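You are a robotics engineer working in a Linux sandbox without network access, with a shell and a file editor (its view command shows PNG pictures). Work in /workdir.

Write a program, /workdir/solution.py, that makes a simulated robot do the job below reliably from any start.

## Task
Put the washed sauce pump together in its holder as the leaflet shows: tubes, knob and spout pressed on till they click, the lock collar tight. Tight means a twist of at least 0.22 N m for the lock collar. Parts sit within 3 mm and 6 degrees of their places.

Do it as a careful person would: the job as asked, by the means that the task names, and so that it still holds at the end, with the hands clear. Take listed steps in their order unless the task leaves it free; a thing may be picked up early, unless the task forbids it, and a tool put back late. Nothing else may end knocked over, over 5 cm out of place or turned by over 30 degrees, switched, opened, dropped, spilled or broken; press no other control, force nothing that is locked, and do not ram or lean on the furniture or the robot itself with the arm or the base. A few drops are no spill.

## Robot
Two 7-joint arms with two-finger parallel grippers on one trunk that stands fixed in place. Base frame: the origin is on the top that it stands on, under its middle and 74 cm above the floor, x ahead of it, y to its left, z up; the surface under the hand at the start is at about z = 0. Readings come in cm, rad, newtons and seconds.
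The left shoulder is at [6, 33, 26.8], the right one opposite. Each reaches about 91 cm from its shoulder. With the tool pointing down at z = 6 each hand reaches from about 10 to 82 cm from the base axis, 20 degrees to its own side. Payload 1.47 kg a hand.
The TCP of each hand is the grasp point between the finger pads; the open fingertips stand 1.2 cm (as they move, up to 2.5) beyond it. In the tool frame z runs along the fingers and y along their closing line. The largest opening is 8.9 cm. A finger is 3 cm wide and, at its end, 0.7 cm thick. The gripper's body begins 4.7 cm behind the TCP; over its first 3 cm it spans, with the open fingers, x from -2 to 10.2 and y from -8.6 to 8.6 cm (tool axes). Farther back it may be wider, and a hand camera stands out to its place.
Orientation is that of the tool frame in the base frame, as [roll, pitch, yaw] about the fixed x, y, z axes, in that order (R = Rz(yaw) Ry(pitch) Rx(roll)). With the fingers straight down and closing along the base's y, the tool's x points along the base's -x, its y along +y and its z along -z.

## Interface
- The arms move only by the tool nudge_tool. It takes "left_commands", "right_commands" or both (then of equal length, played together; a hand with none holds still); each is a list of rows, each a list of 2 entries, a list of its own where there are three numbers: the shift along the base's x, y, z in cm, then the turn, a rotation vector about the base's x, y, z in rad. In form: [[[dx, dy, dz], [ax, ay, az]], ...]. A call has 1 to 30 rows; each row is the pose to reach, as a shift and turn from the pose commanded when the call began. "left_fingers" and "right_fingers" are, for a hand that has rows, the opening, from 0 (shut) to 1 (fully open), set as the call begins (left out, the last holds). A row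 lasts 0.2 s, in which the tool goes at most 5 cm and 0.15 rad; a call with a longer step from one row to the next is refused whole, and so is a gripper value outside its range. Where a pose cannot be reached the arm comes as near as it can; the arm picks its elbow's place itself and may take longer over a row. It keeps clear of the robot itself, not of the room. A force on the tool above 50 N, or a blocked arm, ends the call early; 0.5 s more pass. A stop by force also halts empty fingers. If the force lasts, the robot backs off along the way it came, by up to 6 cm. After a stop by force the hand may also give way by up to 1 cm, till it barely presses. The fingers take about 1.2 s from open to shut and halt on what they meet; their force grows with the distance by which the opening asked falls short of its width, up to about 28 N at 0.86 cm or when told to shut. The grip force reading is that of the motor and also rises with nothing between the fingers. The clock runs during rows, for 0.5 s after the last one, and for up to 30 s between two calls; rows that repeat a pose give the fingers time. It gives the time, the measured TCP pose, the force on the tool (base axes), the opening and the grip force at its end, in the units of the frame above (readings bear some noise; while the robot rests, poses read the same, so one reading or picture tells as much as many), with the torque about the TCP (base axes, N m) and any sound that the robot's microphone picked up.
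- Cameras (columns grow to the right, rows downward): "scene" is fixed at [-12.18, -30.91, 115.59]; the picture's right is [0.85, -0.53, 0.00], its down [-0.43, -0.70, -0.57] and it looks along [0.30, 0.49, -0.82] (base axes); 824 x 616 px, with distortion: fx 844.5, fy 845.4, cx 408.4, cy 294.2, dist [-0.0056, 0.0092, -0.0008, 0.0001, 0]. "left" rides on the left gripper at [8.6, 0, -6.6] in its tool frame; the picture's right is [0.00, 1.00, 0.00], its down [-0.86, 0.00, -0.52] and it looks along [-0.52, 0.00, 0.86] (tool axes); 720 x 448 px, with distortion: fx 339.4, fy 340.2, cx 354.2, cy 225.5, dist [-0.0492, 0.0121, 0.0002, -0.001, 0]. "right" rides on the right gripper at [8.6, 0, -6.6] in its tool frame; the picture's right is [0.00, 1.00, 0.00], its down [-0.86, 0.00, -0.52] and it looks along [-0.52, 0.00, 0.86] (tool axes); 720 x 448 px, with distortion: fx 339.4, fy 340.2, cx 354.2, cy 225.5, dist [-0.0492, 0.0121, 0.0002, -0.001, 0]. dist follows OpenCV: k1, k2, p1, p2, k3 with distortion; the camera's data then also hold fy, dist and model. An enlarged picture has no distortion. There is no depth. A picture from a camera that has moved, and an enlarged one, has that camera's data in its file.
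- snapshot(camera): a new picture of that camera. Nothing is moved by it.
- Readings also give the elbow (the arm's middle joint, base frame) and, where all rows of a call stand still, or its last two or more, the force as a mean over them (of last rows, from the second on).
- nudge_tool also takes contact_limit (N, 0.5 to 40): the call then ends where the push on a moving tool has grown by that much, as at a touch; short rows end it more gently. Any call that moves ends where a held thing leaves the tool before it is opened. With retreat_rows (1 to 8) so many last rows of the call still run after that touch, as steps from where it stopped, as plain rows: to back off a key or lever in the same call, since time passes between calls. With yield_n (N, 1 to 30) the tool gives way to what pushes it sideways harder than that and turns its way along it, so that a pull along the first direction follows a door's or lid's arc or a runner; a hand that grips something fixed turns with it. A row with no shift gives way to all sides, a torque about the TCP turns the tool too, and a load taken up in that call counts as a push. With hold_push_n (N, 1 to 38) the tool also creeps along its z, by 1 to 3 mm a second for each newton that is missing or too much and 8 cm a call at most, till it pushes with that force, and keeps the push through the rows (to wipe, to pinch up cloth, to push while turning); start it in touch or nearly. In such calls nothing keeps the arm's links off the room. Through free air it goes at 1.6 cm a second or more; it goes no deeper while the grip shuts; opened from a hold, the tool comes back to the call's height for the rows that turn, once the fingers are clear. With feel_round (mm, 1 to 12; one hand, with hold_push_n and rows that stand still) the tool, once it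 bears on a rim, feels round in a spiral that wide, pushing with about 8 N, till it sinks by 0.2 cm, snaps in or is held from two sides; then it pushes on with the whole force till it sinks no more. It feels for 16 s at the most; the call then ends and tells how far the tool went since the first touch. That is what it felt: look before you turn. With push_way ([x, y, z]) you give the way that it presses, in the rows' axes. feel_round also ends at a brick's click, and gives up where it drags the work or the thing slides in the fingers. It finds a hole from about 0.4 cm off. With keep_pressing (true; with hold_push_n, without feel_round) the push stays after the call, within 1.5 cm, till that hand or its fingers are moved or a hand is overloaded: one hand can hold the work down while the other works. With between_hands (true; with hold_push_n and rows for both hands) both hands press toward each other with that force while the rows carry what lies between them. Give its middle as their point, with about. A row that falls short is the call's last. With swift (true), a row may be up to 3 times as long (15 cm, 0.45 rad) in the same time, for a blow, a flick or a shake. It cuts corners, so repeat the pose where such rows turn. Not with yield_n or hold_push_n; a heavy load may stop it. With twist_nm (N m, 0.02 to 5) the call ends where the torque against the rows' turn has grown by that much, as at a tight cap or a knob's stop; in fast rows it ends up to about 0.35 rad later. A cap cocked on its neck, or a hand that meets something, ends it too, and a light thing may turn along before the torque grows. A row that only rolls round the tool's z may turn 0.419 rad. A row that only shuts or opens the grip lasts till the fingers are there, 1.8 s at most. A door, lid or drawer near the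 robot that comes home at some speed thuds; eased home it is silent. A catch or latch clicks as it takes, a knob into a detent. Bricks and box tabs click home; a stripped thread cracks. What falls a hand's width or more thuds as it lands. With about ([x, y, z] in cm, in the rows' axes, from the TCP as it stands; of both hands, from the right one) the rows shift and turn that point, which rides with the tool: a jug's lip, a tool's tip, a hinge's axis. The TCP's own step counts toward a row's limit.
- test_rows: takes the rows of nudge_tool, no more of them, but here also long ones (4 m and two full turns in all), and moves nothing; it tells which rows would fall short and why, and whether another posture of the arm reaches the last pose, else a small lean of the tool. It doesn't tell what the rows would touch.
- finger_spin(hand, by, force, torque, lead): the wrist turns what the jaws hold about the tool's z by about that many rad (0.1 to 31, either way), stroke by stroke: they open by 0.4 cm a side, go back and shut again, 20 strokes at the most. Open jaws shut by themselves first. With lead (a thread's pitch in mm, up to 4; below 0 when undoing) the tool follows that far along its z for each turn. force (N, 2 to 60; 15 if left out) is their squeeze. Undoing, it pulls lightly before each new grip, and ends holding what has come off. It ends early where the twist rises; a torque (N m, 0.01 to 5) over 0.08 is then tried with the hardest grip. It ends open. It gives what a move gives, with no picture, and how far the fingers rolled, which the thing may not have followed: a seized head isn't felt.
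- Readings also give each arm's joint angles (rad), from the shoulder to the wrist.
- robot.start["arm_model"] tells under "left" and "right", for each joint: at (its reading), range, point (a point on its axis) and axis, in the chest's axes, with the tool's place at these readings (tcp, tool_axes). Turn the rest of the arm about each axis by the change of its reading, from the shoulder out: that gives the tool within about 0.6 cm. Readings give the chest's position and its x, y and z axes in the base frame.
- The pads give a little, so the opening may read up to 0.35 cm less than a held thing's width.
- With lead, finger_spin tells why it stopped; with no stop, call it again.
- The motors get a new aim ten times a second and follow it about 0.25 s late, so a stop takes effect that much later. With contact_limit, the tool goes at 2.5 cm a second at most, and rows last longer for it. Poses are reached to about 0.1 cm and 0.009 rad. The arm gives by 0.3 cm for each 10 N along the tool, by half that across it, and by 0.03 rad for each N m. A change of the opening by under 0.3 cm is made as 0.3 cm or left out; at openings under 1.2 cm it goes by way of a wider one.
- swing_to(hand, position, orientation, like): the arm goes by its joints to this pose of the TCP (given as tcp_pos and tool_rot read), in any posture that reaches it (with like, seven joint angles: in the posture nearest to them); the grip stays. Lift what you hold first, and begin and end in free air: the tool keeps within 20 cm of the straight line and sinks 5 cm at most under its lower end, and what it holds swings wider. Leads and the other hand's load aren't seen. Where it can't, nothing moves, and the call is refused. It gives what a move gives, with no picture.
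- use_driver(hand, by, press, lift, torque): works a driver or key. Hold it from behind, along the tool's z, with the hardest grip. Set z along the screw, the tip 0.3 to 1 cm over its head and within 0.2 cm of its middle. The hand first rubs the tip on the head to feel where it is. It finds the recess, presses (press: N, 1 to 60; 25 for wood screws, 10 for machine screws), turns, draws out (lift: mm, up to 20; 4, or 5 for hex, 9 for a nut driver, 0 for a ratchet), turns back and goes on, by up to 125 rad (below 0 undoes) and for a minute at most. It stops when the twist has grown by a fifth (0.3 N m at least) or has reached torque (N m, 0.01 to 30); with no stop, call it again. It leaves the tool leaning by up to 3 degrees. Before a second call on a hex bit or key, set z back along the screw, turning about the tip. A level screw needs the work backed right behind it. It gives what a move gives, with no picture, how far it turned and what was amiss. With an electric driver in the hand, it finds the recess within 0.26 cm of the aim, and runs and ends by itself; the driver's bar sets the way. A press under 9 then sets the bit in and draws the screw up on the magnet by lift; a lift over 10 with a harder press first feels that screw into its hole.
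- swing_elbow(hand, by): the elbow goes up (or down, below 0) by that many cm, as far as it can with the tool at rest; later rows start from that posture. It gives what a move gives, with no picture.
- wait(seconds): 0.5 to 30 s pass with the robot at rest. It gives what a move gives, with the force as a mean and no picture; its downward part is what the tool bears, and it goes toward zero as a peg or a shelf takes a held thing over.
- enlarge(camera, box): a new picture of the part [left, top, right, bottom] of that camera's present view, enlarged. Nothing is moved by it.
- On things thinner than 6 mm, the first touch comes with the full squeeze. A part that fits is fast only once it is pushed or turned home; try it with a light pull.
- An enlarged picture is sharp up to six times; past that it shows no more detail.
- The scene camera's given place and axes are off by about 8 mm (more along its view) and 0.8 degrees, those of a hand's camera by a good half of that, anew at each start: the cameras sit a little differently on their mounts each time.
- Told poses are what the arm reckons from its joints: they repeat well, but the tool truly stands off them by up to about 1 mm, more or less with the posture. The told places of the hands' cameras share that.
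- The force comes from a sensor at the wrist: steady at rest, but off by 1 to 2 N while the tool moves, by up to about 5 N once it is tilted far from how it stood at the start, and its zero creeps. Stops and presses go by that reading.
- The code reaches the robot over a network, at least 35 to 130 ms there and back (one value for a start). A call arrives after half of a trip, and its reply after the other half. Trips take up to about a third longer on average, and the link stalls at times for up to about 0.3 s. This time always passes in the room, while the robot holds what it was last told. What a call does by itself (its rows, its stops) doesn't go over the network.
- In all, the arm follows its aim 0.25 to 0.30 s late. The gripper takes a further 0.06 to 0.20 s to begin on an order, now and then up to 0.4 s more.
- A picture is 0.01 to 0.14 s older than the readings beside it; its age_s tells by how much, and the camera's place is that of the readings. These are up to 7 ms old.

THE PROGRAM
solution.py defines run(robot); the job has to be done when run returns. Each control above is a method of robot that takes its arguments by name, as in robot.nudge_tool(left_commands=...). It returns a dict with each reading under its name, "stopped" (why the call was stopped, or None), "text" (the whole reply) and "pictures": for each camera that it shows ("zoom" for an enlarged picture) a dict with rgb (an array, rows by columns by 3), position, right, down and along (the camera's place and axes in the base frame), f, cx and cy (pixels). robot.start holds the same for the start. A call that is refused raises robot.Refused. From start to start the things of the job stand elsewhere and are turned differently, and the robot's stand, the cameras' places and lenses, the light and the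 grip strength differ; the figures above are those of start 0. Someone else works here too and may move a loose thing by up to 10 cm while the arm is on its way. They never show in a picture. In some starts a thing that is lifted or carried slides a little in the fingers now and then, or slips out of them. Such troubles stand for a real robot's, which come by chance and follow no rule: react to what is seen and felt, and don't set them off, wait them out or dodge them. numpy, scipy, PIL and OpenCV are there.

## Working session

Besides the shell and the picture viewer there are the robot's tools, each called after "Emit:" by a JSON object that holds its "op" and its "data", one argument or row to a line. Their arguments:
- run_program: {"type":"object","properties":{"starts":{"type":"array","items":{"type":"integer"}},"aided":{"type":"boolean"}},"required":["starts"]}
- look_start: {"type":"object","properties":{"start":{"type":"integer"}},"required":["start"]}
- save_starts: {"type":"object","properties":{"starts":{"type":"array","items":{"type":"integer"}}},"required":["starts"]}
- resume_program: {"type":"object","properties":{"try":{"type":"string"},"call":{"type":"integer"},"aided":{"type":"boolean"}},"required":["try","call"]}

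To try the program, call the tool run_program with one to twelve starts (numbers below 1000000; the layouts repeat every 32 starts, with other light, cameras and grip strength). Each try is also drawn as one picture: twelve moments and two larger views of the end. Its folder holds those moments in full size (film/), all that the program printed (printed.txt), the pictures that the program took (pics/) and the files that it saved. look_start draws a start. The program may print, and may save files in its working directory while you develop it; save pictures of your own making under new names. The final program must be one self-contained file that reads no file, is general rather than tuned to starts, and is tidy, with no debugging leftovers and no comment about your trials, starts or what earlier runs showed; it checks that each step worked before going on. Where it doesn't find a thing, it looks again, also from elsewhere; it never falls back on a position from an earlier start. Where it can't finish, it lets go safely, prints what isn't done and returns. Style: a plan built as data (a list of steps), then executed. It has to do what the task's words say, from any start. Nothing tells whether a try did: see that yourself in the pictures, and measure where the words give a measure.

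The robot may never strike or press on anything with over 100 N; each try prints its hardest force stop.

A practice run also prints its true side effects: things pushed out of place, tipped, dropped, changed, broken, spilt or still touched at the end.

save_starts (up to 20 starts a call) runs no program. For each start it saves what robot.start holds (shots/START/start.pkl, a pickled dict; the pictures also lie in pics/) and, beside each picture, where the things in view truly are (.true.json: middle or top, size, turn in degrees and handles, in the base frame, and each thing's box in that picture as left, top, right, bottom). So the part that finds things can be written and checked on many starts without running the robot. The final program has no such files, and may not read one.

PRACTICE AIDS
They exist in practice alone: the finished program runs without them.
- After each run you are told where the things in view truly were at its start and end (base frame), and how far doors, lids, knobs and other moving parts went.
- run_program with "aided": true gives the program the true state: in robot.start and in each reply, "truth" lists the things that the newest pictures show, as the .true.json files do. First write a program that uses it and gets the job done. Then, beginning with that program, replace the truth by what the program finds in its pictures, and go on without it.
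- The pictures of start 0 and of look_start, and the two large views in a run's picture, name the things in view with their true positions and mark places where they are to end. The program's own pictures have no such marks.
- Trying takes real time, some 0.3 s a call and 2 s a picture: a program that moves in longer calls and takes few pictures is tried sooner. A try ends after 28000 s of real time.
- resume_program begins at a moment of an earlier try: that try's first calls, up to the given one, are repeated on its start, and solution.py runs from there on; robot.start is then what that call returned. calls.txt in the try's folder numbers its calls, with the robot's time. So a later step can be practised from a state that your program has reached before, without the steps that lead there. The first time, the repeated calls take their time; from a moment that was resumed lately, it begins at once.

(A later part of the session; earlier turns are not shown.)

```bash
cd /workdir && ls -la src dev && wc -l src/*.py && cat src/a_geometry.py src/b_shapes.py
```

```text
dev:
total 4736
drwxr-xr-x 3 agent agent    4096 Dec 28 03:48 .
drwxr-xr-x 9 agent agent    4096 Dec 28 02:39 ..
-rw-r--r-- 1 agent agent    1467 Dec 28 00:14 armfit.py
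-rw-r--r-- 1 agent agent    1607 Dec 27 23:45 ba0.pkl
-rw-r--r-- 1 agent agent    2849 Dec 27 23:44 ba0.py
-rw-r--r-- 1 agent agent    5736 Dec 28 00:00 base0.py
-rw-r--r-- 1 agent agent     171 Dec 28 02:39 build.sh
-rw-r--r-- 1 agent agent    1138 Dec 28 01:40 collect.py
-rw-r--r-- 1 agent agent     247 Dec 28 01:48 data.py
-rw-r--r-- 1 agent agent    2254 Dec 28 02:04 dims.py
-rw-r--r-- 1 agent agent    1610 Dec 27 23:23 e1.py
-rw-r--r-- 1 agent agent    1426 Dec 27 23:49 e2.py
-rw-r--r-- 1 agent agent    1220 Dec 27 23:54 e3.py
-rw-r--r-- 1 agent agent     696 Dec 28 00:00 e4.py
-rw-r--r-- 1 agent agent     825 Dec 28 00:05 e5.py
-rw-r--r-- 1 agent agent     399 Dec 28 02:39 edit.py
-rw-r--r-- 1 agent agent     210 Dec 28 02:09 findall.sh
-rw-r--r-- 1 agent agent    1963 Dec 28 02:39 findtest.py
drwxr-xr-x 2 agent agent    4096 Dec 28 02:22 found
-rw-r--r-- 1 agent agent    4936 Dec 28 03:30 harness.py
-rw-r--r-- 1 agent agent     326 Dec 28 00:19 lib.py
-rw-r--r-- 1 agent agent  336545 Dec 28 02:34 m0.png
-rw-r--r-- 1 agent agent 1489922 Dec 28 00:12 m1.png
-rw-r--r-- 1 agent agent 2860796 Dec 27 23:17 m2.png
-rw-r--r-- 1 agent agent    2725 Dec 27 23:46 meas.py
-rw-r--r-- 1 agent agent    1379 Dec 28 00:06 meas2.py
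-rw-r--r-- 1 agent agent    5030 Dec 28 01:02 mech.py
-rw-r--r-- 1 agent agent     834 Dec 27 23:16 montage.py
-rw-r--r-- 1 agent agent    1985 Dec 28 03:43 plantest.py
-rw-r--r-- 1 agent agent    1529 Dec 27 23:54 proto.py
-rw-r--r-- 1 agent agent    1777 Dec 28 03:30 rec.py
-rw-r--r-- 1 agent agent    1138 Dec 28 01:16 res1.py
-rw-r--r-- 1 agent agent    1207 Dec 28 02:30 sttest.py
-rw-r--r-- 1 agent agent    1171 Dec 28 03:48 synth.py
-rw-r--r-- 1 agent agent    1226 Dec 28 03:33 topdown.py
-rw-r--r-- 1 agent agent    5847 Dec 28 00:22 truthscene.py
-rw-r--r-- 1 agent agent    1789 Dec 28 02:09 vis.py

src:
total 120
drwxr-xr-x 2 agent agent  4096 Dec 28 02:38 .
drwxr-xr-x 9 agent agent  4096 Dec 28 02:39 ..
-rw-r--r-- 1 agent agent  3792 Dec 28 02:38 a_geometry.py
-rw-r--r-- 1 agent agent 13821 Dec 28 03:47 b_shapes.py
-rw-r--r-- 1 agent agent 17165 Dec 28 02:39 c_arm.py
-rw-r--r-- 1 agent agent 20397 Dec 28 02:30 d_vision.py
-rw-r--r-- 1 agent agent 11427 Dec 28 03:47 e_scene.py
-rw-r--r-- 1 agent agent 16989 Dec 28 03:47 f_handling.py
-rw-r--r-- 1 agent agent 14579 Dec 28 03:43 g_building.py
-rw-r--r-- 1 agent agent  1530 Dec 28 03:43 h_plan.py
  125 src/a_geometry.py
  261 src/b_shapes.py
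  346 src/c_arm.py
  352 src/d_vision.py
  217 src/e_scene.py
  331 src/f_handling.py
  311 src/g_building.py
   33 src/h_plan.py
 1976 total
"""Puts the sauce pump together in its holder.

The job is the list PLAN at the end of the file.  Things are found by fitting their known
shapes to the hand cameras' pictures, grasps and ways are checked against a height map of
what was found, and every step is checked before the next one begins.
Lengths are in cm, angles in rad, forces in N; poses are 4 x 4 matrices in the base frame.
"""
import itertools
from dataclasses import dataclass

import cv2
import numpy as np
from scipy.spatial import ConvexHull, cKDTree
from scipy.spatial.transform import Rotation

cv2.setNumThreads(1)
UP = np.array([0.0, 0.0, 1.0])
RANDOM = np.random.default_rng(0)
ROUND = np.radians(np.arange(0, 360, 15))


class Trouble(Exception):
    """A try at something did not work."""


# ---------------------------------------------------------------- poses

def unit(v):
    v = np.asarray(v)
    return v / (np.sqrt(np.einsum("...k,...k", v, v))[..., None] + 1e-9)


def rotation(vector):
    return Rotation.from_rotvec(np.reshape(vector, (-1, 3))).as_matrix().reshape(np.shape(vector) + (3,))


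def turn_between(A, B):
    """The rotation vector that takes the orientation of A to that of B."""
    return Rotation.from_matrix(B[..., :3, :3] @ np.swapaxes(A[..., :3, :3], -1, -2)).as_rotvec()


def pose(position=(0, 0, 0), axes=np.eye(3)):
    position, axes = np.asarray(position, float), np.asarray(axes, float)
    T = np.zeros(np.broadcast_shapes(position.shape[:-1], axes.shape[:-2]) + (4, 4))
    T[..., :3, :3], T[..., :3, 3], T[..., 3, 3] = axes, position, 1
    return T


def inverse(T):
    return np.linalg.inv(T)


def apply(T, points):
    """Points (m, 3) under one pose or under a stack of poses."""
    return points @ np.swapaxes(T[..., :3, :3], -1, -2) + T[..., None, :3, 3]


def local(T, points):
    """Points in the frame of a pose."""
    return (points - T[:3, 3]) @ T[:3, :3]


def shifted(T, shift):
    return pose(T[..., :3, 3] + shift, T[..., :3, :3])


def turned(T, vector, about):
    """The pose turned by a rotation vector about a point."""
    R = rotation(vector)
    return pose(about + (R @ (T[..., :3, 3] - about)[..., None])[..., 0], R @ T[..., :3, :3])


def spin(angle):
    return rotation(np.multiply.outer(angle, UP))


def downward(yaw):
    """Tool axes with the fingers straight down and the camera toward the azimuth yaw."""
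    return spin(yaw) @ np.diag([1.0, -1.0, -1.0])


def wrap(angle):
    return (angle + np.pi) % (2 * np.pi) - np.pi


def azimuth(v):
    return np.arctan2(v[..., 1], v[..., 0])


def lean(T):
    """The angle between a pose's z axis and the vertical."""
    return np.arccos(np.clip(T[..., 2, 2], -1, 1))


def tipping(a, b):
    """The shortest rotation vector from the direction a to the direction b."""
    return unit(np.cross(a, b) + [1e-7, 0, 0]) * np.arccos(np.clip(np.sum(a * b, -1, keepdims=True), -1, 1))


def steps(a, b, spacing):
    return np.linspace(a, b, 1 + max(1, int(np.ceil(np.linalg.norm(np.subtract(b, a)) / spacing))))


def middles(a, b, spacing):
    marks = steps(a, b, spacing)
    return (marks[1:] + marks[:-1]) / 2


def circle(radius, spacing):
    """Unit vectors round z, as many as put points of that radius `spacing` apart."""
    angle = middles(0, 2 * np.pi, min(spacing / max(radius, 1e-3), 0.4))
    return np.c_[np.cos(angle), np.sin(angle), 0 * angle]


def largest(v):
    return np.maximum(np.maximum(v[..., 0], v[..., 1]), v[..., 2])


def scatter(points, count):
    """So many of the points, spread evenly."""
    chosen, apart = [], np.linalg.norm(points - points.mean(0), axis=1)
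    for k in range(count):
        chosen.append(points[apart.argmax()])
        apart = np.minimum(apart if k else np.inf, np.linalg.norm(points - chosen[-1], axis=1))
    return np.array(chosen)


# ---------------------------------------------------------------- shapes

EDGE_SPACING = 0.3
MARCH = middles(0, 1, 0.05)[:, None]      # where a ray is sampled on its way through a solid's box


class Lathe:
    """A body of revolution round z, given as rows of (z, outer radius, bore radius)."""

    def __init__(self, rows, colour=None, frame=pose()):
        self.z, self.outer, self.bore = np.array(rows, float).T
        self.z = self.z + 1e-6 * np.arange(len(rows))
        self.colour, self.frame = colour, frame
        reach = self.outer.max()
        self.low, self.high = np.array([-reach, -reach, self.z[0]]), np.array([reach, reach, self.z[-1]])
        loop = np.r_[np.c_[self.outer, self.z], np.c_[self.bore, self.z][::-1]]
        self.loop = loop[np.linalg.norm(loop - np.roll(loop, 1, 0), axis=1) > 1e-3]

    def depth(self, p):
        """Positive inside the body."""
        r, z = np.hypot(p[..., 0], p[..., 1]), p[..., 2]
        bore = np.interp(z, self.z, self.bore)
        return np.minimum.reduce([np.interp(z, self.z, self.outer) - r, np.where(bore > 0, r - bore, 1),
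                                  z - self.z[0], self.z[-1] - z])

    def skin(self, spacing):
        """Points of the surface and their normals."""
        found = []
        for a, b in zip(self.loop, np.roll(self.loop, -1, 0)):
            dr, dz = unit(b - a)
            for r, z in steps(a, b, spacing) if a[0] + b[0] > 0 else ():
                out = circle(r, spacing)
                found.append(np.stack([r * out + z * UP, dz * out - dr * UP], 1))
        return np.concatenate(found)

    def creases(self):
        """Points of the sharp edges: place, tangent and the normals of the two faces."""
        found = []
        for a, (r, z), b in zip(np.roll(self.loop, 1, 0), self.loop, np.roll(self.loop, -1, 0)):
            before, after = unit([r, z] - a), unit(b - [r, z])
            if r > 0 and before @ after < 0.85 and before[0] * after[1] > before[1] * after[0]:
                out = circle(r, EDGE_SPACING)
                found.append(np.stack([r * out + z * UP, np.cross(UP, out), before[1] * out - before[0] * UP,
                                       after[1] * out - after[0] * UP], 1))
        return found

    def limbs(self):
        """Points of the axis where the wall is a cylinder: place, axis and signed radius."""
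        return [(*z * UP, *UP, side * r) for r, r1, z0, z1 in zip(self.outer, self.outer[1:], self.z, self.z[1:])
                if r == r1 and z1 - z0 > 0.5 for z in middles(z0, z1, EDGE_SPACING) for side in (-1, 1)]


class Ball(Lathe):
    def __init__(self, radius, colour):
        angle = np.linspace(0, np.pi, 13)
        super().__init__(np.c_[radius * (1 - np.cos(angle)), radius * np.sin(angle).round(6), 0 * angle], colour)
        self.radius = radius

    def limbs(self):
        return [(*self.radius * UP, *way, self.radius) for way in circle(self.radius, EDGE_SPACING / 2)]


class Block:
    """A box between two corners, with round holes (x, radius) along z."""

    def __init__(self, low, high, colour=None, frame=pose(), holes=()):
        self.low, self.high = np.minimum(low, high).astype(float), np.maximum(low, high).astype(float)
        self.colour, self.frame, self.holes = colour, frame, holes

    def depth(self, p):
        walls = [np.hypot(p[..., 0] - x, p[..., 1]) - r for x, r in self.holes]
        return np.minimum.reduce([-largest(np.maximum(self.low - p, p - self.high))] + walls)

    def skin(self, spacing):
        found = []
        for k, (side, corner) in itertools.product(range(3), ((-1, self.low), (1, self.high))):
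            marks = [[corner[k]] if j == k else steps(self.low[j], self.high[j], spacing) for j in range(3)]
            p = np.stack(np.meshgrid(*marks), -1).reshape(-1, 3)
            found.append(np.stack([p, 0 * p + side * np.eye(3)[k]], 1)[self.depth(p) > -1e-6])
        return np.concatenate(found)

    def creases(self):
        found, axes, ends = [], np.eye(3), {-1: self.low, 1: self.high}
        for (i, j, k), a, b in itertools.product(((0, 1, 2), (1, 2, 0), (2, 0, 1)), ends, ends):
            along = middles(self.low[k], self.high[k], max(1.5 * EDGE_SPACING, np.ptp([self.low[k], self.high[k]]) / 40))
            p = ends[a][i] * axes[i] + ends[b][j] * axes[j] + np.outer(along, axes[k])
            found.append(np.stack(np.broadcast_arrays(p, axes[k], a * axes[i], b * axes[j]), 1))
        for (x, r), side in itertools.product(self.holes, ends):
            out = circle(r, EDGE_SPACING)
            p = r * out + [x, 0, ends[side][2]]
            found.append(np.stack(np.broadcast_arrays(p, np.cross(UP, out), -out, side * UP), 1))
        return found

    def limbs(self):
        return []


class Shape:
    """A rigid thing made of solids."""

    def __init__(self, *solids):
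        self.solids, self.skins = solids, {}
        creases, limbs = [np.zeros((0, 4, 3))], [np.zeros((0, 7))]
        for solid in solids:
            R, p = solid.frame[:3, :3], solid.frame[:3, 3]
            creases += [crease @ R.T + np.outer([1, 0, 0, 0], p) for crease in solid.creases()]
            limb = np.reshape(solid.limbs(), (-1, 7))
            limbs.append(np.c_[limb[:, :3] @ R.T + p, limb[:, 3:6] @ R.T, limb[:, 6]])
        self.creases, self.limbs = (RANDOM.permutation(np.concatenate(found)).astype(np.float32)
                                    for found in (creases, limbs))
        self.edge_count = len(self.creases) + len(self.limbs)
        self.paints = [(s.colour, RANDOM.choice(apply(s.frame, s.skin(0.3)[:, 0]), 18).astype(np.float32))
                       for s in solids if s.colour]
        self.middle = (self.skin(1.0).min(0) + self.skin(1.0).max(0)) / 2
        self.reach = np.linalg.norm(self.skin(1.0) - self.middle, axis=1).max()

    def skin(self, spacing):
        """Points of the surface."""
        if spacing not in self.skins:
            self.skins[spacing] = np.concatenate([apply(s.frame, s.skin(spacing)[:, 0]) for s in self.solids])
        return self.skins[spacing]

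    def depth(self, p):
        return np.max([s.depth(local(s.frame, p)) for s in self.solids], 0)

    def outline(self, eye, count=np.inf):
        """So many edge points as seen from eyes (n, 3): places, tangents and whether they face the eye."""
        share = min(1, count / self.edge_count)
        crease, limb = (points[:round(share * len(points))] for points in (self.creases, self.limbs))
        faces = [eye @ crease[:, k].T - np.sum(crease[:, 0] * crease[:, k], 1) for k in (2, 3)]
        sight = eye[:, None] - limb[:, :3]
        across = np.cross(limb[:, 3:6], sight)
        apart = np.sqrt(np.einsum("ijk,ijk->ij", across, across))[..., None] + 1e-6
        across, sight = across / apart, unit(sight)
        rim = limb[:, :3] + limb[:, 6:] * across * (1 + np.minimum(0.5 * (limb[:, 6:] / apart) ** 2, 0.03))
        places = np.concatenate([np.broadcast_to(crease[:, 0], (len(eye), len(crease), 3)), rim], 1)
        tangents = np.concatenate([np.broadcast_to(crease[:, 1], (len(eye), len(crease), 3)),
                                   np.cross(sight, across)], 1)
        return places, tangents, np.c_[np.maximum(*faces) > 0, np.ones(rim.shape[:2], bool)]

    def trace(self, eye, rays, limit=np.inf):
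        """How many of their lengths rays from the eye go until they meet this shape."""
        met = np.full(len(rays), np.inf)
        for solid in self.solids:
            start, ways = local(solid.frame, eye), rays @ solid.frame[:3, :3] + 1e-9
            a, b = (solid.low - start) / ways, (solid.high - start) / ways
            enter, leave = largest(np.minimum(a, b)).clip(0), -largest(-np.maximum(a, b)).clip(-limit)
            hit = np.flatnonzero(leave > enter)
            if len(hit):
                along = enter[hit] + MARCH * (leave - enter)[hit]
                inside = solid.depth(start + along[..., None] * ways[hit]) > 0.025
                met[hit] = np.minimum(met[hit], np.where(inside, along, np.inf).min(0))
        return met


def post(x, y, rows, colour=None):
    return Lathe(rows, colour, pose((x, y, 0)))


def rod(start, end, radius, colour=None):
    way = np.subtract(end, start)
    return Lathe([(0, radius, 0), (np.linalg.norm(way), radius, 0)], colour,
                 pose(start, rotation(tipping(UP, unit(way)))))


# A part's frame lies in the middle of its lower end, with z up as it is built in.  The
# station's frame lies on the table under the foot's middle, with y toward the rack.
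BIG, SMALL = (0.0, 2.0), (0.0, -3.0)
RACK = 0.8         # the height of the rack's top
LEAFLET_FACE = pose(axes=rotation([0, np.radians(20), 0]))
SHAPES = {
    "ball": Shape(Ball(0.65, "red")),
    "barrel": Shape(Lathe([(0, 1.8, 1.5), (7.7, 1.8, 1.5), (7.7, 2.2, 1.5), (7.9, 2.2, 1.5), (7.9, 1.8, 1.5),
                           (9.9, 1.8, 1.5)], "steel")),
    "tube": Shape(Lathe([(0, 1.4, 1.15), (2.0, 1.4, 1.15), (2.5, 0.8, 0.6), (7.6, 0.8, 0.6), (7.6, 1.2, 0.6),
                         (7.9, 1.2, 0.6), (7.9, 0.8, 0.6), (12, 0.8, 0.6)], "steel")),
    "spring": Shape(Lathe([(0, 1.2, 1.03), (4.5, 1.2, 1.03)], "coil")),
    "plunger": Shape(Lathe([(0, 1.0, 0), (0.2, 1.45, 0), (1.2, 1.45, 0)], "yellow"),
                     Lathe([(1.2, 0.5, 0), (9.85, 0.5, 0), (10, 0.36, 0)], "steel")),
    "cover": Shape(Block((-6, -2.8, 0), (6, 2.8, 0.8), "black", holes=((-2, 1.88), (3, 0.88)))),
    "collar": Shape(Lathe([(0, 2.3, 1.85), (1.3, 2.3, 1.85), (1.3, 2.3, 0.6), (1.7, 2.3, 0.6)], "steel")),
    "ring": Shape(Lathe([(0, 1.3, 0.57), (1.2, 1.3, 0.57)], "green")),
    "knob": Shape(Lathe([(0, 1.1, 0.5), (1.6, 1.1, 0.5), (1.6, 1.9, 0), (2.5, 1.9, 0), (2.74, 1.3, 0),
                         (2.9, 0, 0)], "red")),
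    "spout": Shape(Lathe([(0, 1.4, 0.85), (1.5, 1.4, 0.85), (1.5, 1.4, 0), (2.78, 1.4, 0), (3.1, 1.1, 0)], "black"),
                   rod((1.4, 0, 2.2), (5.7, 0, 2.2), 0.45, "steel"), rod((5.7, 0, 2.2), (6.7, 0, 1.05), 0.45, "steel")),
    "foot": Shape(Block((-2.47, -4.93, 0.4), (2.47, 4.93, 2.5)),
                  post(*BIG, [(2.6, 1.44, 0.83), (3.98, 1.44, 0.83), (4.1, 1.33, 0.83)]),
                  post(*SMALL, [(2.6, 1.09, 0.83), (3.98, 1.09, 0.83), (4.1, 0.97, 0.83)])),
    "station": Shape(Block((-4.05, -7.05, 0), (4.05, 7.05, 0.4), "blue"),
                     Block((-3.05, -5.55, 0.4), (3.05, 5.55, 1.8), "blue"),
                     Block((-7.5, 12.5, 0), (17.5, 27.5, 0.8), "blue"),
                     post(6.5, 16, [(0.8, 1.9, 1.55), (2.3, 1.9, 1.55)]), post(6.5, 24, [(0.8, 0.65, 0), (2.3, 0.65, 0)]),
                     post(14.5, 16, [(0.8, 1.1, 0), (2.3, 1.1, 0)]), post(14.5, 24, [(0.8, 1.1, 0), (2.3, 1.1, 0)]),
                     Block((9.6, 4, 0), (16.4, 5, 1.3)), Block((9.6, -5, 0), (16.4, -4, 1.3)),
                     Block((12.1, -4, 0), (13.9, 4, 0.25))),
    "plates": Shape(Block((-4.04, -7.05, 0), (4.04, 7.05, 0.2), "blue"), Block((-7.5, 12.5, 0), (17.5, 27.5, 0.66), "blue")),
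    "neighbour": Shape(Block((-9, -52, 0), (19, -40, 3.2))),
    "base": Shape(Lathe([(0, 6.3, 0), (1.2, 6.3, 0), (1.2, 4.7, 0), (14, 4.7, 0)])),
    "leaflet": Shape(Block((0, -21, 0), (0.1, 21, 28.2), frame=LEAFLET_FACE),
                     Block((0, -21, 0), (0.1, 21, 28.2), frame=pose((19.3, 0, 0), LEAFLET_FACE[:3, :3].T))),
    "mast": Shape(Lathe([(0, 5, 0), (9, 5, 0)]), Block((-10, -2.7, 9), (8.2, 2.7, 11.5))),
}


@dataclass(eq=False)
class Thing:
    """Something on the table: its kind and its pose."""
    kind: str
    T: np.ndarray

    @property
    def shape(self):
        return SHAPES[self.kind]

    @property
    def middle(self):
        return self.T[:3, :3] @ self.shape.middle + self.T[:3, 3]

    def points(self, spacing):
        return apply(self.T, self.shape.skin(spacing))

    def trace(self, eye, rays, limit=np.inf):
        way, met = self.middle - eye, np.full(len(rays), np.inf)
        near = way @ way - (rays @ way) ** 2 / np.einsum("ij,ij->i", rays, rays) < self.shape.reach ** 2
        if near.any():
            met[near] = self.shape.trace(local(self.T, eye), rays[near] @ self.T[:3, :3], limit)
        return met


class Relief:
    """The heights of things as seen from above."""
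    CELL, LOW, SIZE = 0.1, np.array([-16.0, -64.0]), (1024, 1536)

    def __init__(self, things):
        points = np.concatenate([thing.points(0.14) for thing in things] + [np.zeros((1, 3))])
        self.maps = {0: np.zeros(self.SIZE, np.float32)}
        np.maximum.at(self.maps[0], self.cells(points, self.CELL, self.SIZE), points[:, 2].astype(np.float32))

    def cells(self, points, cell, size):
        return tuple(((points[..., k] - self.LOW[k]) / cell).astype(int).clip(0, size[k] - 1) for k in (0, 1))

    def top(self, points, radius):
        """The greatest height within about that radius of the points."""
        pool = 2 ** max(0, int(np.log2(radius / self.CELL / 2.5)))
        if radius not in self.maps:
            coarse = cv2.dilate(self.maps[0], np.ones((pool, pool)), anchor=(0, 0))[::pool, ::pool]
            width = 1 + 2 * round(radius / self.CELL / pool)
            self.maps[radius] = cv2.dilate(coarse, cv2.getStructuringElement(cv2.MORPH_ELLIPSE, (width, width)))
        return self.maps[radius][self.cells(points, self.CELL * pool, self.maps[radius].shape)]

    def distance(self, points):
        """How far points are from the nearest thing, as seen from above."""
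        free = cv2.dilate(self.maps[0], np.ones((3, 3))) == 0
        return self.CELL * cv2.distanceTransform(free.astype(np.uint8), cv2.DIST_L2, 3)[self.cells(points, self.CELL, self.SIZE)]

    def gap(self, points, radius):
        """The least height of each set of points (..., m, 3) over what lies within the radius."""
        return (points[..., 2] - self.top(points, radius)).min(-1)
```

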